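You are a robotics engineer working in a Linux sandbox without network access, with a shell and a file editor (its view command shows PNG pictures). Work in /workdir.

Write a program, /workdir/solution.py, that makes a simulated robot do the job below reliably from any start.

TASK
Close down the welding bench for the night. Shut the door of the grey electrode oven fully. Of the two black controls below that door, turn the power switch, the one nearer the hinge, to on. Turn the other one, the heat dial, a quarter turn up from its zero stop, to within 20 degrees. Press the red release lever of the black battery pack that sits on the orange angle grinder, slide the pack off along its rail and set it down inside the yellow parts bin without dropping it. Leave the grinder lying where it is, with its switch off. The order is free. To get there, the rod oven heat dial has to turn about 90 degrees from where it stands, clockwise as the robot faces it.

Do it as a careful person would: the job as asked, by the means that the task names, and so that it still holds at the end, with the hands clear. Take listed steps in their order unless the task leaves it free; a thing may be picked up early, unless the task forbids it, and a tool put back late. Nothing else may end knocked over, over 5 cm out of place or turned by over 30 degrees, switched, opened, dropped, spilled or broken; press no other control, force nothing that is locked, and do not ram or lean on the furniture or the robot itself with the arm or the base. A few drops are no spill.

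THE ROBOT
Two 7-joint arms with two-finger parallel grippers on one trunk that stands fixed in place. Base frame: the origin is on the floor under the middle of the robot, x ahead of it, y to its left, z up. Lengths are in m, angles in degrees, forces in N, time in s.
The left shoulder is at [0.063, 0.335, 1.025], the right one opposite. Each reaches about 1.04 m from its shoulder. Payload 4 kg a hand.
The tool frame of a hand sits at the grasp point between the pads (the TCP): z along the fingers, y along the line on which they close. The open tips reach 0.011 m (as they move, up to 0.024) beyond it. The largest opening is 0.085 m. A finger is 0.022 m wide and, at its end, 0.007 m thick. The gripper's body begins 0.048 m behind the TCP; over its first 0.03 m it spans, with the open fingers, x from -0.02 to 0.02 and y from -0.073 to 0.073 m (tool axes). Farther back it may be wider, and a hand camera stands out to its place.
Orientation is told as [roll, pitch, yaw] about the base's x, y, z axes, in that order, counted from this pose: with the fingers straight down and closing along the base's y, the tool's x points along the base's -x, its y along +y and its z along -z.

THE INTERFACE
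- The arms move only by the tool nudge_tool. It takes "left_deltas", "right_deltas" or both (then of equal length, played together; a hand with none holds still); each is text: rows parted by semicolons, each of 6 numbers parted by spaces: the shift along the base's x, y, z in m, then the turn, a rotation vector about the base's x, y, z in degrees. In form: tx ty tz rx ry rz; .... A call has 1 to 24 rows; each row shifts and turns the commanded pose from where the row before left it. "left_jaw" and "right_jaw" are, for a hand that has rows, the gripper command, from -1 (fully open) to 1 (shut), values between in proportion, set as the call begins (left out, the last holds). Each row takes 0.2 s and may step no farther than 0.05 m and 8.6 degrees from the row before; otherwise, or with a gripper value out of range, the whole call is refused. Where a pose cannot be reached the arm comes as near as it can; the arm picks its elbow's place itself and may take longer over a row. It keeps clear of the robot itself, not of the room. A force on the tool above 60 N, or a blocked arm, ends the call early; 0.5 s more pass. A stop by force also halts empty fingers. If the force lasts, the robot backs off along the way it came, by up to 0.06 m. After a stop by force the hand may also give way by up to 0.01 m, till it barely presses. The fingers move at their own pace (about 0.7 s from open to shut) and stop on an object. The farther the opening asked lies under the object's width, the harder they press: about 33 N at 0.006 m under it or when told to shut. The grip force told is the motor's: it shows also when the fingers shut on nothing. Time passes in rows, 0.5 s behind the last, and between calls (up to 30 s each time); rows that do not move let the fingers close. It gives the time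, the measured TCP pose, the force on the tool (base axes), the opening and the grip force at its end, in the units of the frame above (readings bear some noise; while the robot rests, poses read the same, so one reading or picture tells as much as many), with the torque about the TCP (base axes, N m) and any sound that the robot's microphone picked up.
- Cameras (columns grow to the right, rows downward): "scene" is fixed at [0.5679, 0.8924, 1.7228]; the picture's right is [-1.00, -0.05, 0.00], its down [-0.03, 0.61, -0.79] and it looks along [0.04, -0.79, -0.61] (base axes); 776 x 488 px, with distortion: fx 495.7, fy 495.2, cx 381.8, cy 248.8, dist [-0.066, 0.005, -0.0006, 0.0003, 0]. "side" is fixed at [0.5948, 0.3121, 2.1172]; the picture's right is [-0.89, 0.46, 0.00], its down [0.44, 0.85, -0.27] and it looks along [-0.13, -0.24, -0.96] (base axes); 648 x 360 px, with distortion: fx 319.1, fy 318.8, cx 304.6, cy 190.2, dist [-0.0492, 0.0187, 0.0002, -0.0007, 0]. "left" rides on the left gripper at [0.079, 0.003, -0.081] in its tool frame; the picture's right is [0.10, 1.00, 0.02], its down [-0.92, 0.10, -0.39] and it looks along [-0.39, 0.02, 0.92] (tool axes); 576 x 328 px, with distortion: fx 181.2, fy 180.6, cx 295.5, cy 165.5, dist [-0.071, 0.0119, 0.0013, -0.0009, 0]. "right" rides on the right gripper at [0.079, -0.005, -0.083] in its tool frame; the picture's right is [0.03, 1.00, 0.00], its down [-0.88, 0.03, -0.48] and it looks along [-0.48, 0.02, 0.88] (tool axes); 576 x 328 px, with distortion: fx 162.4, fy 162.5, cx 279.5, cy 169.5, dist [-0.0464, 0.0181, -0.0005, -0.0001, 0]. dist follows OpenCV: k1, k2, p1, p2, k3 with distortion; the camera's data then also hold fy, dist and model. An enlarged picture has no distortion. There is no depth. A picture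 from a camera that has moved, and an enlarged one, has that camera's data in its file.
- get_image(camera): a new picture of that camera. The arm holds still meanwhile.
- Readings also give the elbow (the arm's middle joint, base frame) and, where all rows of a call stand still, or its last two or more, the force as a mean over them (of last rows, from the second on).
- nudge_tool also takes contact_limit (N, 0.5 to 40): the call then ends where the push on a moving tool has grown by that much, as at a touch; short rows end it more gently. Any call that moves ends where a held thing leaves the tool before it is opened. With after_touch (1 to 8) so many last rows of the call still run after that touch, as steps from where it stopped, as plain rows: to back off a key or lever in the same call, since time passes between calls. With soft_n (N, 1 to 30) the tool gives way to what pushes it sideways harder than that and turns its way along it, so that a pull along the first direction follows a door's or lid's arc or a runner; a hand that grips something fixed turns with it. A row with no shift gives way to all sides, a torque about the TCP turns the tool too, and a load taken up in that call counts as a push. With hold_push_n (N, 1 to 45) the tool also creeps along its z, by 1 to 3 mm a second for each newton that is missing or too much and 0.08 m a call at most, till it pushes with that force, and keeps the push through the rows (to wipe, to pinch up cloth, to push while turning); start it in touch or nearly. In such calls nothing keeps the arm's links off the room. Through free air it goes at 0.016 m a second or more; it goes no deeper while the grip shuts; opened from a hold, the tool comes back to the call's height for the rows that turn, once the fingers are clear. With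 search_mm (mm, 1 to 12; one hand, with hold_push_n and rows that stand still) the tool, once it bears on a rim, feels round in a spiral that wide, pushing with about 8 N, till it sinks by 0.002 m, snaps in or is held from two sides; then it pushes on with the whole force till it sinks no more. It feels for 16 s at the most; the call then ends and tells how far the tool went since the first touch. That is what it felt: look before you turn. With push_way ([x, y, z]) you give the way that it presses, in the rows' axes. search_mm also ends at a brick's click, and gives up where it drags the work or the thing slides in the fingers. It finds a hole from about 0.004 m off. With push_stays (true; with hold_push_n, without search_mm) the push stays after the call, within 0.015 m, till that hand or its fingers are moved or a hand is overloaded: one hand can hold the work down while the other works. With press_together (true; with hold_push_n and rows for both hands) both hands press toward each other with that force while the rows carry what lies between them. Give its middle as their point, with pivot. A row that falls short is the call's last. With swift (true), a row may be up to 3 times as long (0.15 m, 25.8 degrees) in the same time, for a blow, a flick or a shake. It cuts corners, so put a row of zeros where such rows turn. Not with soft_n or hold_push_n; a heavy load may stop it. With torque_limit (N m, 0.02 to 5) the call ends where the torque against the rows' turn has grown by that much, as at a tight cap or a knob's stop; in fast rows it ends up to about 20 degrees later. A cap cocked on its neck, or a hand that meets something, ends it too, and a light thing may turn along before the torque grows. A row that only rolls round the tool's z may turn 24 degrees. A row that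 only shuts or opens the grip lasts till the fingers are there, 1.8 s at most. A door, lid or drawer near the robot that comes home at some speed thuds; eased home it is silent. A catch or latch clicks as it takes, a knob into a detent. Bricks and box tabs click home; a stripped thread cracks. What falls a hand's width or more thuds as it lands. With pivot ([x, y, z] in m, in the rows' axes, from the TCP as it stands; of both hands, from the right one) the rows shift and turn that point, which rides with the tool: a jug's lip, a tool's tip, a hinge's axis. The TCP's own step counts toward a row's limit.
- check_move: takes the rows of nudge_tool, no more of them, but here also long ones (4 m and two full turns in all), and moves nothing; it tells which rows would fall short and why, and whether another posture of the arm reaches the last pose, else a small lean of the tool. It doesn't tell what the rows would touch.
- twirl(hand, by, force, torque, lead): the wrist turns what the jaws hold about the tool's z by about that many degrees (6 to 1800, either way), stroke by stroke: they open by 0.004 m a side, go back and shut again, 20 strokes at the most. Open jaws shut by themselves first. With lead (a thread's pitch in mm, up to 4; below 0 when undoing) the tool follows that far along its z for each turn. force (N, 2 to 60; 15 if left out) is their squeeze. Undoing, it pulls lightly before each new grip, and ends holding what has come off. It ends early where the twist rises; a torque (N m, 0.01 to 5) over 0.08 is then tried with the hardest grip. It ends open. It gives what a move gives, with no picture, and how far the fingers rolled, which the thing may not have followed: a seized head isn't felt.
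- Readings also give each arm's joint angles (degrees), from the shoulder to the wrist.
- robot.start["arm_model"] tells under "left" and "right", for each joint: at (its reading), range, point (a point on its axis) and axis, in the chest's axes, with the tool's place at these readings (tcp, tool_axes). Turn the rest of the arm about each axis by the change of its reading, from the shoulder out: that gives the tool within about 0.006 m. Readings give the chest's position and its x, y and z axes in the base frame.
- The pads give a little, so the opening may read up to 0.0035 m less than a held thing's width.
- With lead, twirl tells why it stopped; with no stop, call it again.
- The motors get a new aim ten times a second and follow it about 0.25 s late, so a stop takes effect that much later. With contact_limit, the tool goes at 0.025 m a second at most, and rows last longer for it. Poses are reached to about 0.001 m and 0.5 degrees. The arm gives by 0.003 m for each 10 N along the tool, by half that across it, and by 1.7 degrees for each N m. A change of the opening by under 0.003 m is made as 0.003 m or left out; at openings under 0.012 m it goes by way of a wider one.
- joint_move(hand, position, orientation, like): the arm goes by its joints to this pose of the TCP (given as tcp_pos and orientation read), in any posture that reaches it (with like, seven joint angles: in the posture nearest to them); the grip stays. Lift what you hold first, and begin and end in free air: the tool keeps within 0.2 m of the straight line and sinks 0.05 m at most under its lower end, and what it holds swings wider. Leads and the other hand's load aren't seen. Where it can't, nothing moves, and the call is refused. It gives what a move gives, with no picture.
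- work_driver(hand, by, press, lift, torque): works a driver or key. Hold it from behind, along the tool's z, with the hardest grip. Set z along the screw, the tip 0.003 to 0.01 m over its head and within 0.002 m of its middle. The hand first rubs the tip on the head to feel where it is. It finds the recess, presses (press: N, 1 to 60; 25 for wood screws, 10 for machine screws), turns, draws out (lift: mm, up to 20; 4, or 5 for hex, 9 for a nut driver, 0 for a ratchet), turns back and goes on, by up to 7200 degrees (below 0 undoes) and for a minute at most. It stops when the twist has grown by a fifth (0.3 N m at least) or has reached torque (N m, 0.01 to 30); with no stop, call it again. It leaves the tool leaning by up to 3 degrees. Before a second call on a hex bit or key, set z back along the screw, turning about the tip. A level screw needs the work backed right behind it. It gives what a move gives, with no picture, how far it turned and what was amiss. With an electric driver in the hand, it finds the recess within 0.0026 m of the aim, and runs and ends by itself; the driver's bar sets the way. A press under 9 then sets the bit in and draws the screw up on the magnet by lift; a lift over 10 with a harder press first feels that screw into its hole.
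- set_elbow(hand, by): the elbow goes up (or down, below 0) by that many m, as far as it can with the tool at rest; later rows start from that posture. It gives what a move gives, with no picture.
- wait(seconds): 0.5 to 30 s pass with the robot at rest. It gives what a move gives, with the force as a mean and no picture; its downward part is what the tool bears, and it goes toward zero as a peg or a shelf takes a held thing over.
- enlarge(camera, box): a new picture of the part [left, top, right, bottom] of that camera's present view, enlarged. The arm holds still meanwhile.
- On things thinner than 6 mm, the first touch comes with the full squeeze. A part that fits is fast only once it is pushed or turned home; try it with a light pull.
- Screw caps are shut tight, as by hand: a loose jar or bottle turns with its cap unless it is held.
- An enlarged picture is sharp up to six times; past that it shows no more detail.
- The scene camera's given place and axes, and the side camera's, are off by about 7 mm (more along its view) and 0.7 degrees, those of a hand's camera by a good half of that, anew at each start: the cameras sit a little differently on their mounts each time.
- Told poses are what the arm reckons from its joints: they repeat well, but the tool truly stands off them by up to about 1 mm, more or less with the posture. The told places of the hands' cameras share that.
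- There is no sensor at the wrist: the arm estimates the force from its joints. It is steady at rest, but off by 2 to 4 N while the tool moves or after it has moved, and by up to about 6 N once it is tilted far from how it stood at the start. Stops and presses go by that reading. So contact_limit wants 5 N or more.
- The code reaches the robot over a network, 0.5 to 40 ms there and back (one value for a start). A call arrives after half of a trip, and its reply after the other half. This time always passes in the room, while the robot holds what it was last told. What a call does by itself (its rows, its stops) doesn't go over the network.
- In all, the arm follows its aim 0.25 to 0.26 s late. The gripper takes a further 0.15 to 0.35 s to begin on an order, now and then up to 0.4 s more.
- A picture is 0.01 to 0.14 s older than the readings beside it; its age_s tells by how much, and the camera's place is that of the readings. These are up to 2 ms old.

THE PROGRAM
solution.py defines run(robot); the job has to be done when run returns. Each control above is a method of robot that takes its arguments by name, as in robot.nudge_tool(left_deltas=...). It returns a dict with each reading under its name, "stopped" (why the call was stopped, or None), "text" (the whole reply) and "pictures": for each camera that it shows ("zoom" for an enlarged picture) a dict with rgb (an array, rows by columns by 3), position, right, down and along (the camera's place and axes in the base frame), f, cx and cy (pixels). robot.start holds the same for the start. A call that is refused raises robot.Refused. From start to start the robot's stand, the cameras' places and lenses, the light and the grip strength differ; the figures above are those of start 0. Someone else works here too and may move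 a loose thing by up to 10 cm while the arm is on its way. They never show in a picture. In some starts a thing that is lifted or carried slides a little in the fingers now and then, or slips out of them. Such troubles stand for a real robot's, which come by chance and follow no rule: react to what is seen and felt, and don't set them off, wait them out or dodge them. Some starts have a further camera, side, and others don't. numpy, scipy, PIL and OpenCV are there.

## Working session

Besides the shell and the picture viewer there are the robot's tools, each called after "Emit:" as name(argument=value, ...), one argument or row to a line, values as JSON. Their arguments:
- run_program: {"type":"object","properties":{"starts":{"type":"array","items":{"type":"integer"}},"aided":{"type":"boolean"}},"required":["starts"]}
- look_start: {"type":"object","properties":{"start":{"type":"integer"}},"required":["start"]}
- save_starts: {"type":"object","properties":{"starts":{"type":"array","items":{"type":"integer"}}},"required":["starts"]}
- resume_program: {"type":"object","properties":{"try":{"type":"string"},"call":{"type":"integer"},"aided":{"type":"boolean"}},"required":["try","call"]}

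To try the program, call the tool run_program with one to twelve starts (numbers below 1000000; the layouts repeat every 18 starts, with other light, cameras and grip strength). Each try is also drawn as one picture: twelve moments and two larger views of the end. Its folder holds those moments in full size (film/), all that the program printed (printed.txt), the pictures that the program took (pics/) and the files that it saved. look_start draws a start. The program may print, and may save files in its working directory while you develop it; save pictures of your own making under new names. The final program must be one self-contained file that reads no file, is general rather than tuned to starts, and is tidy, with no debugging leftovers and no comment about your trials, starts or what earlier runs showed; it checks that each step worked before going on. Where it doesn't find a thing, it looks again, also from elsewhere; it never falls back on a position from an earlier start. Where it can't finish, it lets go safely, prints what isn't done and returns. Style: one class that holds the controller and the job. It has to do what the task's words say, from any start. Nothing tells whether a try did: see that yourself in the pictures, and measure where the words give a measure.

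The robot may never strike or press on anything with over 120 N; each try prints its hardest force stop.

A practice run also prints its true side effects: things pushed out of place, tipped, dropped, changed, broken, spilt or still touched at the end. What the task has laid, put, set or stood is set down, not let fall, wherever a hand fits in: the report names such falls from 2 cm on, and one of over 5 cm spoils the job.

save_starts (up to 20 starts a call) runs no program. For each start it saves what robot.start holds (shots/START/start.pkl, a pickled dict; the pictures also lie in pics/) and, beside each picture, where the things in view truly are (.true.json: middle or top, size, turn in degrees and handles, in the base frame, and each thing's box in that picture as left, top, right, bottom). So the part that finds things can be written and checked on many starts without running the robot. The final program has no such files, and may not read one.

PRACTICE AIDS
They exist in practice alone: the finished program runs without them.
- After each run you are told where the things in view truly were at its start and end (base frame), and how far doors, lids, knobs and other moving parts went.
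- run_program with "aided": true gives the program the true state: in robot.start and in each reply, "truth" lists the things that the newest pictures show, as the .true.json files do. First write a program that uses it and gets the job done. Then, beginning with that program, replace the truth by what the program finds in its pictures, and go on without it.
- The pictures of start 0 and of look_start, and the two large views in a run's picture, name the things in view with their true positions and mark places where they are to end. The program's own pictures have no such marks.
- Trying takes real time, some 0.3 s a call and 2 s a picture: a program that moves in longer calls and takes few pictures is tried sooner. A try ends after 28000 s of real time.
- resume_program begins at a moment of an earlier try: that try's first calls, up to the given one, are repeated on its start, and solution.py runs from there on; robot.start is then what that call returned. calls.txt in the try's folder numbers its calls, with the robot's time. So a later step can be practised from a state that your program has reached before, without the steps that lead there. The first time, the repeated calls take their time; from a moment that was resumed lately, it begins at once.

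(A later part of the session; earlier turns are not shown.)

```bash
cd /workdir && cmp main.py main_v4.py; wc -l main.py solution.py; sed -n 1,420p main.py
```

```text
  1067 main.py
  1067 solution.py
  2134 total
"""Close down the welding bench: oven door, power switch, heat dial and battery pack."""
import itertools

import cv2
import numpy as np
from scipy.optimize import least_squares
from scipy.spatial.transform import Rotation

X, Y, Z = np.eye(3)


class WeldingBench:
    """The controller of both arms, the vision, and the job itself (metres, degrees, newtons).

    Things are located by flat marks on them: the door by its yellow label, the controls by their
    two pale plates, the pack by its two lit charge bars. The pose of a mark is (x, y, z, yaw,
    scale). All close views also refine how the left camera sits on its bracket.
    """

    # Corners of the marks, clockwise as seen. On the oven, x points into it; on the pack, to the lever.
    MARKS = {
        "label": np.array([(0, .035 * y, .015 * z) for y, z in ((1, 1), (-1, 1), (-1, -1), (1, -1))]),
        "plates": np.array([(0, middle + .035 * y, .035 * z) for middle in (.04, -.04)
                            for y, z in ((1, 1), (-1, 1), (-1, -1), (1, -1))]),
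        "bars": np.array([(middle + .0048 * x, .00815 * y, 0) for middle in (.0063, -.0063)
                          for x, y in ((1, 1), (1, -1), (-1, -1), (-1, 1))]),
    }
    # Hue, its spread, least saturation and least brightness.
    COLOURS = {"yellow": (55, 22, .45, 35), "orange": (28, 13, .5, 70), "red": (0, 16, .4, 55)}

    # The things' shapes, in their own axes. Pointer angles count clockwise from straight up.
    LABEL_TO_HINGE = .15
    LABEL_TO_PLATES = np.array([.035, .06, -.2])
    KNOB_SIDE = {"power switch": .04, "heat dial": -.04}
    KNOB_HEIGHT = .034
    POINTER_AT_ON = 45.
    POINTER_AT_NO_HEAT = -60.
    PACK_HALF = np.array([.031, .034, .0225])
    PACK_TO_BARS = np.array([.0062, 0, .0228])
    LEVER_HINGE = np.array([.04, 0, .0175])
    PACK_TO_BODY_TOP = np.array([-.085, 0, -.008])
    GRINDER_SIZE = np.array([.29, .05, .07])
    PACK_TO_GRIP = np.array([.0035, 0, .01])
    PACK_OVER_BENCH = .073
    RAIL = .02
    BIN_SIZE = np.array([.15, .2, .09])
    BIN_WALL = .003
    BIN_TAPER = .007

    # The robot. The hand is a set of boxes in tool axes, each from its low to its high corner.
    FINGERS_DOWN = np.diag([-1., 1., -1.])
    OPEN = .085
    SHUT_TIP = .024
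    UPPER_ARM = .4207
    FOREARM = .3143
    WRIST_TO_TCP = .3095
    WRIST_BEND = 111.
    HAND_BOXES = np.array([[(-.011, -.056, -.03), (.011, .056, .018)],
                           [(-.019, -.073, -.095), (.019, .073, -.026)],
                           [(-.038, -.04, -.2), (.038, .04, -.088)],
                           [(-.065, -.022, -.127), (0, .022, -.083)],
                           [(0, -.02, -.11), (.1, .02, -.07)]])
    REACHING_ACROSS = np.array([55., 5., 0., 80., 5., 55., -50.])
    WRIST_BENT_UP = np.array([50., 45., -10., 105., -65., -80., 25.])
    WRIST_STRAIGHT = np.array([58., -5., 0., 125., -30., 0., 25.])
    TUCKED = {"left": np.array([25., -12., 0., 72., 0., 108., 0.]),
              "right": np.array([-30., -12., 0., 72., 0., 108., 0.])}

    def __init__(self, robot):
        self.robot = robot
        self.state = dict(robot.start)
        self.cameras = [c for c in ("left", "scene", "side", "right") if c in robot.start["pictures"]]
        self.trouble = None
        self.mount = np.zeros(6)
        self.marks = []
        self.panel = None
        self.label = None
        self.at_panel = False
        self.seat = None
        self.hold_force = 25
        self.held = None
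        self.taken_from = None
        self.bin = None
        self.bin_drawn = False
        self.bench_height = None
        position, axes = self.pose("left")
        lens = robot.start["pictures"]["left"]
        self.lens_place = axes.T @ (lens["position"] - position)
        along = axes.T @ lens["along"]
        top_edge = np.degrees(np.arctan2(-along[0], along[2]) - np.arctan2(lens["cy"], lens["f"]))
        self.gaze = self.turn(Y, -max(10., (top_edge + 35) / 2)) @ Z

    # ---------------------------------------------------------------- geometry

    @staticmethod
    def turn(axis, degrees):
        return Rotation.from_rotvec(np.asarray(axis) * degrees, degrees=True).as_matrix()

    @staticmethod
    def unit(vectors):
        return vectors / np.linalg.norm(vectors, axis=-1, keepdims=True)

    @staticmethod
    def wrap(degrees, period=360.):
        return (degrees + period / 2) % period - period / 2

    @staticmethod
    def heading(vector):
        return np.degrees(np.arctan2(vector[1], vector[0]))

    @staticmethod
    def corners(low, high):
        return np.array(list(itertools.product(*zip(low, high))))

    @staticmethod
    def rim(corner):
        """Points all round the top of a box, which is given by one of its upper corners."""
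        return np.array([point for along in np.linspace(-1, 1, 21) for end in (-1, 1)
                         for point in ((along, end, 1), (end, along, 1))]) * corner

    def aim(self, heading, dip, roll=0.):
        """Tool axes with the fingers along a heading, dipped below level; at roll 0 the camera is on top."""
        return self.turn(Z, heading) @ self.turn(Y, dip) @ self.turn(X, roll) @ np.column_stack([Z, -Y, X])

    def on(self, pose, points):
        """Points given in a mark's own axes, in the base frame."""
        return pose[:3] + pose[4] * np.asarray(points) @ self.turn(Z, pose[3]).T

    # -------------------------------------------------------------- kinematics

    def pose(self, hand):
        turn = Rotation.from_euler("xyz", self.state[hand + "_orientation"], degrees=True)
        return np.array(self.state[hand + "_tcp_pos"]), turn.as_matrix() @ self.FINGERS_DOWN

    def joints(self, hand):
        return np.array(self.state[hand + "_joint angles"])

    def force(self, hand):
        return np.array(self.state[hand + "_wrist_force"])

    def gap(self, hand):
        return self.state[hand + "_finger_gap"]

    def shoulder(self, hand):
        return np.add(self.state["arm_model"][hand]["point"][1], self.state["chest position"])

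    def reaches(self, positions, axes):
        """Whether the left arm is long enough for tool poses, and its wrist bends far enough."""
        to_wrist = positions - self.WRIST_TO_TCP * axes[:, 2] - self.shoulder("left")
        stretch = np.linalg.norm(to_wrist, axis=-1)
        elbow = (stretch ** 2 + self.FOREARM ** 2 - self.UPPER_ARM ** 2) / (2 * stretch * self.FOREARM)
        bend = np.degrees(np.arccos(self.unit(to_wrist) @ axes[:, 2]) - np.arccos(np.clip(elbow, -1, 1)))
        return (stretch < self.UPPER_ARM + self.FOREARM - .006) & (bend < self.WRIST_BEND)

    def within_reach(self, position, axes):
        """A left tool pose, leant toward the shoulder just as far as the arm demands."""
        hinge = self.unit(np.cross(axes[:, 2], position - self.shoulder("left")))
        for lean in np.arange(0, 60, .25):
            if self.reaches(position, self.turn(hinge, lean) @ axes):
                return position, self.turn(hinge, lean) @ axes
        raise RuntimeError("a place is out of the left arm's reach")

    def clearance(self, positions, axes, points):
        """How far the open hand stays from some points, for each of several tool positions."""
        beyond = abs(((points - positions[:, None]) @ axes)[:, :, None] - self.HAND_BOXES.mean(1))
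        return np.linalg.norm(np.maximum(beyond - np.ptp(self.HAND_BOXES, axis=1) / 2, 0), axis=3).min((1, 2))

    def tool_at(self, hand, joints):
        model = self.state["arm_model"][hand]
        changes = self.unit(np.array(model["axis"])) * (joints - model["at"])[:, None]
        axes, shift = np.eye(3), np.array(self.state["chest position"])
        for point, turn in zip(np.array(model["point"]), Rotation.from_rotvec(changes, degrees=True).as_matrix()):
            shift = shift + axes @ (point - turn @ point)
            axes = axes @ turn
        return axes @ model["tcp"] + shift, axes @ np.array(model["tool_axes"]).T

    def posture(self, hand, position, axes, like):
        """Joint angles for a tool pose, with the elbow up and away from the joints' ends, or None."""
        low, high = np.array(self.state["arm_model"][hand]["range"]).T
        margin = np.array([30, 20, 30, 10, 35, 15, 35])

        def misfit(joints, weight):
            at, turned = self.tool_at(hand, joints)
            error = np.r_[at - position, .3 * Rotation.from_matrix(turned @ axes.T).as_rotvec()]
            cramp = np.maximum(0, margin - np.minimum(joints - low, high - joints))
            return np.r_[weight * error, .01 * joints[2], .03 * cramp, .001 * (joints - like)]

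        joints = np.clip(like, low + 1, high - 1)
        for weight in (5, 1000):
            joints = least_squares(misfit, joints, bounds=(low, high), args=(weight,), max_nfev=60).x
        return joints if np.linalg.norm(misfit(joints, 1)[:6]) < .002 else None

    # ------------------------------------------------------------------ motion

    def call(self, control, **arguments):
        reply = getattr(self.robot, control)(**arguments)
        self.state.update(reply)
        return reply

    def play(self, hand, rows, gap=None, **guards):
        """Play rows of steps; true if they all ran to their end."""
        for first in range(0, len(rows), 24):
            text = ";".join(" ".join(f"{value:.5f}" for value in row) for row in rows[first:first + 24])
            orders = {hand + "_deltas": text}
            if gap is not None:
                orders[hand + "_jaw"] = float(np.clip(1 - 2 * gap / self.OPEN, -1, 1))
            reply = self.call("nudge_tool", **orders, **guards)
            if reply["stopped"] or "out of reach" in reply["text"]:
                return False
        return True

    def glide(self, hand, *poses, step=.03, swing=7., **options):
        """Move the tool on straight lines through poses; true if it got to the last."""
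        rows, (position, axes) = [], self.pose(hand)
        for next_position, next_axes in poses:
            shift = next_position - position
            turn = Rotation.from_matrix(next_axes @ axes.T).as_rotvec(degrees=True)
            count = int(max(np.linalg.norm(shift) / step, np.linalg.norm(turn) / swing)) + 1
            rows += [np.r_[shift, turn] / count] * count
            position, axes = next_position, next_axes
        return self.play(hand, rows, **options)

    def shift(self, hand, by, **options):
        position, axes = self.pose(hand)
        return self.glide(hand, (position + by, axes), **options)

    def set_gap(self, hand, gap):
        self.play(hand, [np.zeros(6)], gap=gap)

    def take_posture(self, hand, joints, pose=None):
        position, axes = pose or self.tool_at(hand, joints)
        angles = Rotation.from_matrix(axes @ self.FINGERS_DOWN).as_euler("xyz", degrees=True)
        try:
            stopped = self.call("joint_move", hand=hand, position=position.tolist(), orientation=angles.tolist(),
                                like=joints.tolist())["stopped"]
        except self.robot.Refused:
            stopped = not self.glide(hand, (position, axes))
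        if stopped:
            raise RuntimeError(f"the {hand} arm was stopped on its way")

    def travel(self, hand, position, axes, like=None):
        """Go through free air to a pose, in a posture that leaves the joints room."""
        joints = self.posture(hand, position, axes, self.joints(hand) if like is None else like)
        if joints is None:
            raise RuntimeError(f"a pose is out of the {hand} arm's reach")
        self.take_posture(hand, joints, (position, axes))

    def tuck(self, hand):
        """Draw a hand up and in, then swing it aside."""
        if abs(self.joints(hand) - self.TUCKED[hand]).max() > 10:
            joints = self.TUCKED[hand].copy()
            joints[[0, 6]] = np.clip(self.joints(hand)[[0, 6]], (-45, -160), (45, 160))
            self.take_posture(hand, joints)
            self.take_posture(hand, self.TUCKED[hand])

    # ----------------------------------------------------------------- cameras

    def picture(self, camera):
        return dict(self.call("get_image", camera=camera)["pictures"][camera], camera=camera)

    def close_up(self, picture, pixel, radius):
        """An enlarged picture round a pixel, or None if that is out of view."""
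        height, width = picture["rgb"].shape[:2]
        if not (0 <= pixel[0] < width and 0 <= pixel[1] < height):
            return None
        radius = np.maximum(radius, height / 12)
        box = np.clip(np.r_[pixel - radius, pixel + radius], 0, [width, height] * 2)
        reply = self.call("enlarge", camera=picture["camera"], box=[int(round(edge)) for edge in box])
        return dict(reply["pictures"]["zoom"], camera=picture["camera"])

    def viewpoint(self, picture, mount=None):
        """Place and axes of a picture's camera; for the left one, as corrected."""
        place = np.array(picture["position"])
        axes = np.column_stack([picture["right"], picture["down"], picture["along"]])
        if picture["camera"] != "left":
            return place, axes
        mount = self.mount if mount is None else mount
        return place + axes @ mount[:3], axes @ self.turn(mount[3:], 1)

    @staticmethod
    def optics(picture):
        matrix = [[picture["f"], 0, picture["cx"]], [0, picture.get("fy", picture["f"]), picture["cy"]], [0, 0, 1]]
        return np.array(matrix, float), np.array(picture.get("dist", np.zeros(5)), float)

    def bearings(self, picture, pixels):
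        """Unit directions of pixels in the camera's own axes."""
        flat = cv2.undistortPointsIter(np.array(pixels, float).reshape(-1, 1, 2), *self.optics(picture),
                                       None, None, (cv2.TERM_CRITERIA_COUNT, 30, 0)).reshape(-1, 2)
        return self.unit(np.c_[flat, np.ones(len(flat))])

    def project(self, picture, points):
        place, axes = self.viewpoint(picture)
        local = (np.reshape(points, (-1, 3)) - place) @ axes
        local[:, 2] = np.maximum(local[:, 2], 1e-3)
        return cv2.projectPoints(local, np.zeros(3), np.zeros(3), *self.optics(picture))[0].reshape(-1, 2)

    def silhouette(self, picture, corners):
        """Mask of the pixels that a convex thing covers."""
        hull = cv2.convexHull(np.int32(self.project(picture, corners).clip(-1e4, 1e4)))
        return cv2.fillConvexPoly(np.zeros(picture["rgb"].shape[:2], np.uint8), hull, 1)

    @staticmethod
    def sample(image, pixels):
        """Values of an image at a grid of pixels."""
        pixels = np.asarray(pixels, np.float32)
        return cv2.remap(np.asarray(image, np.float32), pixels[..., 0], pixels[..., 1], cv2.INTER_LINEAR,
                         borderMode=cv2.BORDER_REPLICATE)

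    @staticmethod
    def balanced(rgb):
        """A picture with less grain and without its colour cast; most of the room is grey."""
        rgb = cv2.GaussianBlur(np.asarray(rgb, np.float32), (0, 0), .6)
        shades = rgb[::4, ::4].reshape(-1, 3) + 1
        shades = shades[shades.sum(1) >= np.median(shades.sum(1))]
        return rgb / np.median(shades / shades.mean(1, keepdims=True), axis=0).clip(.75, 1.25)

    def coloured(self, rgb, colour):
        """Mask of the pixels that have one of the job's colours."""
        hue, spread, saturation, value = self.COLOURS[colour]
        h, s, v = cv2.split(cv2.cvtColor(self.balanced(rgb), cv2.COLOR_RGB2HSV))
        return ((abs(self.wrap(h - hue)) < spread) & (s > saturation) & (v > value)).astype(np.uint8)

    @staticmethod
    def blobs(mask, least):
        """Outer outlines of a mask's patches, the largest first."""
        outlines, family = cv2.findContours(mask.astype(np.uint8), cv2.RETR_CCOMP, cv2.CHAIN_APPROX_NONE)
        outer = [o[:, 0] for i, o in enumerate(outlines) if family[0, i, 3] < 0 and cv2.contourArea(o) >= least]
        return sorted(outer, key=cv2.contourArea, reverse=True)

    # ------------------------------------------------------------------- marks

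    def sharpen(self, image, quad):
        """Fit the four edges of a bright quadrilateral to a fraction of a pixel; None if they aren't straight."""
        lines, across = [], np.arange(-3.5, 3.6, .25)
        for start, end in zip(quad, np.roll(quad, -1, 0)):
            outward = self.unit(end - start)[::-1] * (1, -1)
            feet = start + np.linspace(.08, .92, 32)[:, None] * (end - start)
            fall = -np.gradient(self.sample(image, feet[:, None] + across[:, None] * outward), axis=1)
            weight = np.maximum(fall - .5 * fall.max(1, keepdims=True), 1e-9)
            points = feet + (weight @ across / weight.sum(1))[:, None] * outward
            points = points[fall.max(1) >= .4 * np.percentile(fall.max(1), 80)]
            if len(points) < 10:
                return None
            dx, dy, x, y = cv2.fitLine(points.astype(np.float32), cv2.DIST_L1, 0, .01, .001).ravel()
            line = np.array([dy, -dx, dx * y - dy * x], float)
            if np.median(abs(points @ line[:2] + line[2])) > .5:
                return None
            lines.append(line)
        meets = np.cross(np.roll(lines, 1, 0), lines)
        return meets[:, :2] / meets[:, 2:] if abs(meets[:, 2]).min() > .2 else None

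    def quads(self, image, levels):
        """Bright quadrilaterals of an image, with their corners clockwise."""
        image, found = cv2.GaussianBlur(image, (0, 0), .9), []
        for level in levels:
            for outline in self.blobs(image > level, 150)[:12]:
                hull = cv2.convexHull(outline)
                quad = cv2.approxPolyDP(hull, .03 * cv2.arcLength(hull, True), True)[:, 0]
                if len(quad) != 4 or outline.min() < 1 or (outline.max(0) > np.array(image.shape[::-1]) - 2).any():
                    continue
                if cv2.contourArea(quad) < .85 * cv2.contourArea(hull):
                    continue
                quad = (quad if cv2.contourArea(quad, True) > 0 else quad[::-1]).astype(float)
                for _ in range(3):
                    quad = quad if quad is None else self.sharpen(image, quad)
                if quad is not None and all(np.linalg.norm(quad.mean(0) - q.mean(0)) > 1 for q in found):
                    found.append(quad)
        return found

    def upright_pose(self, picture, pixels, model):
        """Pose of an upright mark from its corners in one picture, and the misfit as a share of its size."""
        place, axes = self.viewpoint(picture)
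        rays = self.bearings(picture, pixels) @ axes.T
        ahead = self.unit(rays.mean(0))
        rays /= (rays @ ahead)[:, None]
        yaws = np.arange(-180, 180, .25)
        turned = np.einsum("kij,nj->kni", Rotation.from_rotvec(yaws[:, None] * Z, degrees=True).as_matrix(), model)
        flat = turned - (turned @ ahead)[..., None] * rays
        seen, shapes = rays - rays.mean(0), flat - flat.mean(1, keepdims=True)
        nearness = np.maximum((shapes * seen).sum((1, 2)) / (shapes ** 2).sum((1, 2)), 1e-3)
        misfit = np.linalg.norm(seen - nearness[:, None, None] * shapes, axis=(1, 2)) / np.linalg.norm(seen)
        best = misfit.argmin()
        return np.r_[place + rays.mean(0) / nearness[best] - flat[best].mean(0), yaws[best], 1], misfit[best]

    def outlines(self, picture, kind):
        """Every ordering of corners in a picture that could be a mark of this kind."""
        red, green, blue = cv2.split(np.asarray(picture["rgb"], np.float32))
        if kind == "label":
            quads = self.quads((red + green) / 2 - blue, (30, 45, 65, 90))
            return [np.roll(quad, k, 0) for quad in quads for k in range(4)]
        quads = self.quads(green, (130, 165, 200, 230) if kind == "bars" else np.geomspace(20, 200, 12))
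        orderings = []
        for one, other in itertools.permutations(quads, 2):
            size = np.linalg.norm(one - one.mean(0))
            other = min((np.roll(other, k, 0) for k in range(4)), key=lambda quad: (quad - one).std(0).sum())
            offsets = (other - one) / size
            if offsets.std(0).sum() < .3 and .1 < np.linalg.norm(offsets.mean(0)) < 1.5:
                orderings += [np.r_[np.roll(one, k, 0), np.roll(other, k, 0)] for k in range(4)]
        return orderings

    def shows(self, picture, colour, bars, spot):
        """Whether a picture has a colour round a spot given from the pack's middle."""
        spots = spot - self.PACK_TO_BARS + self.corners((-.006, -.007, -.002), (-.002, .007, .001))
        pixels = self.project(picture, self.on(bars, spots))
        return self.sample(self.coloured(picture["rgb"], colour), pixels[None]).mean() > .3

    def is_grinders_pack(self, picture, bars):
        """Tell the pack from any spare: it sits on the orange grinder, or has slipped on its way from there."""
        if self.taken_from:
            return np.linalg.norm(bars[:3] - self.seat[:3]) < .35
        return self.shows(picture, "orange", bars, self.PACK_TO_BODY_TOP)

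    def detect(self, picture, kind):
        """The best fitting mark of a kind in an enlarged picture, as (pose, view), or None."""
        if picture is None:
            return None
        fits = [(*self.upright_pose(picture, pixels, self.MARKS[kind]), pixels)
                for pixels in self.outlines(picture, kind)]
        for pose, misfit, pixels in sorted(fits, key=lambda fit: fit[1]):
            near = np.linalg.norm(pose[:3] - self.shoulder("left")) < 1.1
```

```bash
cd /workdir && sed -n 420,780p main.py
```

```text
            near = np.linalg.norm(pose[:3] - self.shoulder("left")) < 1.1
            if misfit < .05 and near and (kind != "bars" or self.shows(picture, "red", pose, self.LEVER_HINGE)):
                return pose, (picture, self.bearings(picture, pixels))
        return None

    def hints(self, picture, kind):
        """Spots (pixel, radius) of a whole picture that look like the label or the bars, the likeliest first."""
        rgb = np.asarray(picture["rgb"], np.float32)
        if kind == "label":
            mask = self.coloured(rgb, "yellow")
            grey = (np.ptp(rgb, axis=2) < .35 * rgb.max(2)) & (rgb.max(2) > 40)
        else:
            green = np.ascontiguousarray(rgb[..., 1])
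            glow = cv2.morphologyEx(green, cv2.MORPH_TOPHAT, np.ones((31, 31), np.uint8))
            mask = (green > 160) & (glow > 60) & (green > rgb[..., 0] - 8) & (rgb[..., 2] > .5 * green)
            red, orange = self.coloured(rgb, "red"), self.coloured(rgb, "orange")
        mask = cv2.dilate(mask.astype(np.uint8), np.ones((3, 3), np.uint8))
        spots = []
        for outline in self.blobs(mask, 12):
            pixel, radius = cv2.minEnclosingCircle(outline)
            if radius > 70:
                continue
            if kind == "label":
                ring = outline + 3 * self.unit(outline - np.array(pixel) + 1e-6)
                score = self.sample(grey, ring[None]).mean() * min(1, cv2.contourArea(outline) / 100)
            else:
                def share(colour, reach):
                    return cv2.getRectSubPix(colour * 255, (int(2 * reach * radius),) * 2, pixel).mean() / 255
                score = min(1, 200 * share(red, 3)) + min(1, 100 * share(orange, 7)) + (share(mask, 3) < .15)
            spots.append((score, np.array(pixel), radius * (1.6 if kind == "label" else 4.5)))
        return [spot[1:] for spot in sorted(spots, key=lambda spot: -spot[0])]

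    def search(self, kind, lookouts):
        """Find a mark roughly with any camera, moving the left hand from lookout to lookout if need be."""
        for lookout in lookouts:
            self.travel("left", *lookout)
            for camera in self.cameras:
                picture = self.picture(camera)
                for pixel, radius in self.hints(picture, kind)[:3]:
                    seen = self.detect(self.close_up(picture, pixel, radius), kind)
                    if seen and (kind != "bars" or self.is_grinders_pack(picture, seen[0])):
                        return seen[0]
        raise RuntimeError(f"no camera shows the {kind}")

    def sight(self, kind, expected):
        """Look closely with the left camera where a mark is expected, then wherever else it may be."""
        picture = self.picture("left")
        pixels = self.project(picture, self.on(expected, self.MARKS[kind]))
        room = {"label": 1., "plates": .7, "bars": 2.}[kind]
        spots = [(pixels.mean(0), np.ptp(pixels, axis=0) * room * wider) for wider in (1, 1.8)]
        for pixel, radius in spots + ([] if kind == "plates" else self.hints(picture, kind)[:2]):
            seen = self.detect(self.close_up(picture, pixel, radius), kind)
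            if seen:
                return seen
        return None

    def adjust(self, marks):
        """Fit the camera's mount and the marks' poses to all their views; gives also each mark's misfit."""
        count = sum(len(mark["views"]) for mark in marks)
        mount_spread = np.array([.003, .003, .004, .35, .35, .35])
        pose_unit = np.array([.001, .001, .001, 1, .01])

        def misfits(values):
            mount, poses = values[:6] * mount_spread, values[6:-3 * count].reshape(-1, 5) * pose_unit
            jitters = iter(values[-3 * count:].reshape(-1, 3))
            for mark, pose in zip(marks, poses):
                points, parts = self.on(pose, self.MARKS[mark["kind"]]), [[(pose[4] - 1) / .02]]
                for (picture, bearings), jitter in zip(mark["views"], jitters):
                    place, axes = self.viewpoint(picture, mount)
                    error = self.unit((points - place - .0004 * jitter) @ axes) - bearings
                    parts += [jitter, error.ravel() * picture["f"] / .7]
                yield np.concatenate(parts)

        first = np.r_[self.mount / mount_spread, np.ravel([m["pose"] / pose_unit for m in marks]), np.zeros(3 * count)]
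        best = least_squares(lambda values: np.concatenate([values[:6], *misfits(values)]), first,
                             loss="soft_l1", f_scale=2, max_nfev=15).x
        return (best[:6] * mount_spread, best[6:-3 * count].reshape(-1, 5) * pose_unit,
                [abs(misfit).max() for misfit in misfits(best)])

    def vantage(self, target, axes, distance):
        """The left tool's pose from which its camera sees a target at a distance, clear of the fingers."""
        return target - axes @ (self.lens_place + distance * self.gaze), axes

    def measure(self, kind, pose, directions, distance):
        """Locate a mark finely from several directions; start over if the views don't agree."""
        for _ in range(3):
            views = []
            for axes in directions:
                vantage = self.vantage(pose[:3], axes, distance)
                joints = self.posture("left", *vantage, self.joints("left"))
                if joints is None:
                    continue
                self.take_posture("left", joints, vantage)
                seen = self.sight(kind, pose)
                if seen:
                    pose = seen[0]
                    views.append(seen[1])
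            if len(views) >= 2:
                marks = self.marks + [{"kind": kind, "pose": pose, "views": views}]
                mount, poses, misfits = self.adjust(marks)
                if misfits[-1] < 6:
                    self.mount = mount
                    self.marks = [dict(mark, pose=fitted) for mark, fitted in zip(marks, poses)][-6:]
                    return poses[-1]
            directions, distance = directions[::-1], distance + .015
        raise RuntimeError(f"the {kind} could not be measured")

    # -------------------------------------------------------------------- door

    def shut_door(self):
        """Push the door home, harder if need be, until it stands flush with the oven's panel."""
        self.tuck("right")
        self.tuck("left")
        lookouts = [(np.array([x, y, 1.31]), self.aim(heading, 38))
                    for x, y, heading in ((.36, .08, -40), (.3, -.06, -55), (.42, .25, -15))]
        self.label = self.measure_label(self.search("label", lookouts))
        for push in (12, 25, 38):
            self.swing_door(push)
            self.label = self.measure_label(self.label)
            self.measure_panel()
            if abs(self.wrap(self.panel[3] - self.label[3])) < 2:
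                return
            self.leave_panel()
        raise RuntimeError("the door stays ajar")

    def measure_label(self, label):
        heading = (label[3] + self.heading(label[:3] - self.shoulder("left"))) / 2
        return self.measure("label", label, [self.aim(heading - 15, 42, 20), self.aim(heading + 15, 42, -20)], .21)

    def swing_door(self, push):
        """Ease the door along its arc with the shut fingertips until it bears on its frame."""
        hinge = self.on(self.label, self.LABEL_TO_HINGE * Y)
        radius = 1.5 * self.LABEL_TO_HINGE

        def pushing(yaw, standoff=0.):
            axes = self.aim(np.clip(-35, yaw - 15, yaw + 15), 40)
            return hinge - self.turn(Z, yaw) @ (standoff, radius, 0) - self.SHUT_TIP * axes[:, 2], axes

        self.set_gap("left", 0)
        self.travel("left", *pushing(self.label[3], .06))
        self.glide("left", pushing(self.label[3], .02))
        self.glide("left", *(pushing(yaw) for yaw in np.arange(self.label[3], 30, 2.)), step=.0045, contact_limit=push)
        position, axes = self.pose("left")
        yaw = self.heading(position + self.SHUT_TIP * axes[:, 2] - hinge) + 90
        self.shift("left", -.05 * self.turn(Z, yaw) @ X)
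        self.label = np.r_[hinge - self.LABEL_TO_HINGE * self.turn(Z, yaw) @ Y, yaw, self.label[4]]

    # ---------------------------------------------------------------- controls

    def facing_panel(self, yaw, roll, dip=16.):
        """Tool axes that face the panel, swung about its normal like a knob's bar."""
        return self.turn(Z, yaw) @ self.turn(X, roll) @ self.aim(0, dip)

    def measure_panel(self):
        expected = np.r_[self.on(self.label, self.LABEL_TO_PLATES), self.label[3:]]
        self.go_to_panel()
        directions = [self.aim(expected[3] + heading, dip, roll)
                      for heading, dip, roll in ((0, 14, 30), (0, 14, 0), (-12, 14, -30))]
        self.panel = self.measure("plates", expected, directions, .225)

    def before_panel(self):
        return self.on(self.label, self.LABEL_TO_PLATES + (-.15, 0, .08)), self.aim(self.label[3] - 15, 18)

    def go_to_panel(self):
        if not self.at_panel:
            self.take_posture("left", self.WRIST_STRAIGHT)
            self.at_panel = True
            self.travel("left", *self.before_panel(), self.WRIST_BENT_UP)

    def leave_panel(self):
        if self.at_panel:
            self.glide("left", self.before_panel())
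            self.take_posture("left", self.WRIST_STRAIGHT)
            self.at_panel = False
            self.take_posture("left", self.TUCKED["left"])

    def pointer(self, name):
        """Angle of a knob's white pointer, clockwise from straight up."""
        face = np.array([-self.KNOB_HEIGHT, self.KNOB_SIDE[name], 0])
        pitch, half = .0002, 130
        grid = np.mgrid[-half:half + 1, -half:half + 1].transpose(1, 2, 0) * pitch
        points = self.on(self.panel, face - grid[..., :1] * Z - grid[..., 1:] * Y)
        angles = np.radians(np.arange(-180, 180, 2.))
        along = np.c_[np.sin(angles), -np.cos(angles)][:, None] / pitch
        spokes = half + along * np.linspace(.008, .017, 10)[:, None]
        flank = .0036 * along[..., ::-1] * (1, -1)
        for roll in (0, -25, 25):
            self.glide("left", self.vantage(self.on(self.panel, face), self.aim(self.panel[3], 16, roll), .17))
            picture = self.picture("left")
            pixels = self.project(picture, points[::2 * half, ::2 * half])
            picture = self.close_up(picture, pixels.mean(0), .6 * np.ptp(pixels, axis=0))
            if picture is None:
                continue
            flat = self.sample(picture["rgb"][..., 1], self.project(picture, points).reshape(*grid.shape))
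            flat = cv2.GaussianBlur(flat, (0, 0), 1.5)
            light = self.sample(flat, spokes)
            dark = np.maximum(self.sample(flat, spokes + flank), self.sample(flat, spokes - flank))
            best = (light - dark).mean(1).argmax()
            light, dark = np.median(light[best]), np.median(dark[best])
            for outline in self.blobs(flat > (light + dark) / 2, 300):
                on_spoke = cv2.pointPolygonTest(outline, tuple(spokes[best].mean(0)), False) > 0
                if on_spoke and light > 1.3 * dark and cv2.contourArea(outline) < 2500:
                    moments = cv2.moments(outline)
                    slope = np.degrees(np.arctan2(2 * moments["mu11"], moments["mu20"] - moments["mu02"])) / 2
                    rough = np.degrees(angles[best])
                    return rough + self.wrap(slope + 90 - rough, 180)
        raise RuntimeError(f"the pointer of the {name} can't be read")

    def twist(self, name, start, end):
        """Take a knob by its bar and turn it about its own axis."""
        grip = self.on(self.panel, (-self.KNOB_HEIGHT - .009, self.KNOB_SIDE[name], 0))
        axes = self.facing_panel(self.panel[3], start)
        normal = self.turn(Z, self.panel[3]) @ X
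        self.glide("left", (grip - .06 * normal, axes), (grip - .035 * normal, axes), gap=.034)
        if self.glide("left", (grip, axes), step=.004, contact_limit=10):
            self.set_gap("left", 0)
            if .005 < self.gap("left") < .02:
                count = int(abs(end - start) / 4) + 1
                self.play("left", [np.r_[0, 0, 0, normal * (end - start) / count]] * count, torque_limit=1.5)
            self.set_gap("left", .03)
        self.shift("left", -.06 * normal, step=.015)

    def set_knob(self, name, goal, within):
        """Turn a knob until its pointer stands at the goal."""
        if self.panel is None:
            raise RuntimeError("the oven's controls weren't found")
        self.go_to_panel()
        angle = self.pointer(name)
        if abs(goal - angle) > within:
            self.twist(name, angle, goal + np.sign(goal - angle))
            angle = self.pointer(name)
        if abs(goal - angle) > within:
            self.set_gap("left", 0)
            self.measure_panel()
            raise RuntimeError(f"the {name} stands {abs(goal - angle):.0f} degrees off")

    def switch_on(self):
        self.set_knob("power switch", self.POINTER_AT_ON, 4)

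    def turn_up_heat(self):
        self.set_knob("heat dial", self.POINTER_AT_NO_HEAT + 90, 8)

    # --------------------------------------------------------------------- bin

    def bin_corners(self, pose):
        unit = self.corners((-1, -1, 0), (1, 1, 1))
        return self.on(pose, unit * (self.BIN_SIZE * (.5, .5, 1) - self.BIN_TAPER * (1 - unit[:, 2:])))

    def bin_mask(self, picture):
        """The yellow pixels of a picture, without the bin's reflection in a held pack."""
        red, green, blue = cv2.split(self.balanced(picture["rgb"]))
        yellowness = np.minimum(red, green) - blue - .5 * np.maximum(red - green, 0)
        mask = (yellowness > max(18, .35 * np.percentile(yellowness, 99.5))) & (yellowness > .15 * green)
        if self.held and picture["camera"] == "left":
            mask &= self.silhouette(picture, self.pack_corners(.003)) == 0
        return cv2.morphologyEx(mask.astype(np.uint8), cv2.MORPH_CLOSE, np.ones((5, 5), np.uint8))

    def fit_outline(self, picture, outline, guess):
        """Fit the bin's silhouette to an outline that may be partly hidden; gives the pose and a score."""
        place, axes = self.viewpoint(picture)
        rays = self.bearings(picture, outline[::len(outline) // 200 + 1]) @ axes.T
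        ahead = self.unit(rays.mean(0))
        distance = (self.bench_height + .7 * self.BIN_SIZE[2] - place[2]) / min(ahead[2], -.05)

        def outside(values):
            corners = self.bin_corners(np.insert(values, 2, self.bench_height)) - place
            sides = self.unit(np.cross(corners[:, None], corners)[~np.eye(8, dtype=bool)])
            return -distance * (rays @ sides[(sides @ corners.T).min(1) > -1e-9].T).min(1)

        def misfit(values, slack):
            beyond = outside(values) / slack
            return np.r_[np.where(beyond > 0, np.arcsinh(beyond), np.tanh(beyond)), (values[3] - 1) * 3e4 * slack]

        fits = []
        for yaw in (0, 60, 120) if guess is None else guess[3:4]:
            values = np.r_[(place + distance * ahead if guess is None else guess)[:2], yaw, 1]
            for slack in (.03, .008, .003) if guess is None else (.008, .003):
                values = least_squares(misfit, values, x_scale=(.01, .01, 5, .02), args=(slack,), max_nfev=15).x
            beyond, pose = outside(values), np.r_[values[:2], self.bench_height, self.wrap(values[2], 180), values[3]]
            fits.append((pose, (abs(beyond) < .004).mean() - 3 * (beyond > .008).mean()))
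        return max(fits, key=lambda fit: fit[1])

    def fit_bin(self, picture, guess=None):
        """Pose of the bin from the largest yellow patch of a picture that has its shape, or None."""
        mask = self.bin_mask(picture)
        size = np.array(mask.shape[::-1])
        for outline in self.blobs(mask, 300)[:4]:
            free = outline[((outline > 2) & (outline < size - 3)).all(1)]
            if len(free) < 40:
                continue
            pose, score = self.fit_outline(picture, free, guess)
            area = self.silhouette(picture, self.bin_corners(pose)).sum()
            filled = guess is not None or cv2.contourArea(outline) > .4 * area
            if score > .3 and filled and np.linalg.norm(pose[:3] - self.shoulder("left")) < 1.1:
                return pose
        return None

    def look_at_bin(self, pose):
        """A picture of the whole bin, with its floor, from the left hand."""
        axes = self.aim(self.heading(pose[:3] - self.shoulder("left")), 52)
        self.travel("left", *self.within_reach(*self.vantage(self.on(pose, self.BIN_SIZE * (0, 0, .7)), axes, .33)))
        return self.picture("left")

    def locate_bin(self):
        """Find the bin, near where it was last seen or else with any camera, and measure it from close by."""
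        def rough_poses():
            yield self.bin
            for lookout in self.bench_lookouts():
                self.travel("left", *lookout)
                for camera in self.cameras:
                    yield self.fit_bin(self.picture(camera))

        for pose in rough_poses():
            for _ in range(3):
                if pose is None:
                    break
                picture = self.look_at_bin(pose)
                expected, pose = pose, self.fit_bin(picture)
                if pose is not None and np.linalg.norm(pose[:3] - expected[:3]) < .025:
                    self.bin = pose
                    return picture
        raise RuntimeError("no camera shows the parts bin")

    def draw_bin_nearer(self):
        """Pinch the bin by a side wall and slide it a little toward the shoulder."""
        inward = self.unit((self.shoulder("left") - self.bin[:3]) * (1, 1, 0))
        grip, axes = self.on(self.bin, self.BIN_SIZE * (-.15, .49, .9)), self.aim(self.bin[3], 48)
        self.set_gap("left", .04)
        self.travel("left", grip + .06 * Z, axes)
        if self.glide("left", (grip, axes), step=.005, contact_limit=7):
            self.bin_drawn = True
            self.set_gap("left", 0)
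            self.shift("left", .04 * inward, step=.004, contact_limit=12)
            self.set_gap("left", .04)
        self.shift("left", .06 * Z, step=.015)
        self.locate_bin()

    def plan_set_down(self, held):
        """The tool pose that stands the held pack on the bin's floor with room and little tilt, and its merit."""
        offset, pack_axes = held
        pack = offset + self.corners(-self.PACK_HALF, self.PACK_HALF + .009 * X) @ pack_axes.T
        upright = self.turn(Z, -self.heading(pack_axes[2])) @ pack_axes.T
        inner = self.BIN_SIZE * (.5, .5, 1) * self.bin[4] - self.BIN_WALL * (X + Y)
        spots = np.array([(x, y, 0) for x in np.linspace(-.04, .04, 21) for y in np.linspace(-.06, .06, 17)])
        bin_axes = self.turn(Z, self.bin[3])
        shoulder = (self.shoulder("left") - self.bin[:3]) @ bin_axes
        best, best_merit = None, -np.inf
        for tilt, swing in itertools.product(sorted(range(-20, 25, 4), key=abs), (0, -10, 10, -20, 20, -35, 35)):
            cost = .0004 * abs(tilt) + .00001 * abs(swing)
            axes = self.turn(Z, self.heading(-shoulder) + swing) @ self.turn(Y, tilt) @ upright
            hanging = pack @ axes.T
            places = spots - axes @ offset * (1, 1, 0) + (self.BIN_WALL - hanging[:, 2].min()) * Z
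            room = (inner - abs(places[:, None] + hanging).max(1))[:, :2].min(1) - self.BIN_TAPER
            hopeful = np.minimum(room, .014) - cost > best_merit
            hopeful &= self.reaches(self.bin[:3] + places @ bin_axes.T, bin_axes @ axes)
            if not hopeful.any():
                continue
            places, room = places[hopeful], room[hopeful]
            room = np.minimum(room, self.clearance(places, axes, self.rim(inner)))
            merit = min(room.max(), .014) - cost
            if room.max() > .002 and merit > best_merit:
```

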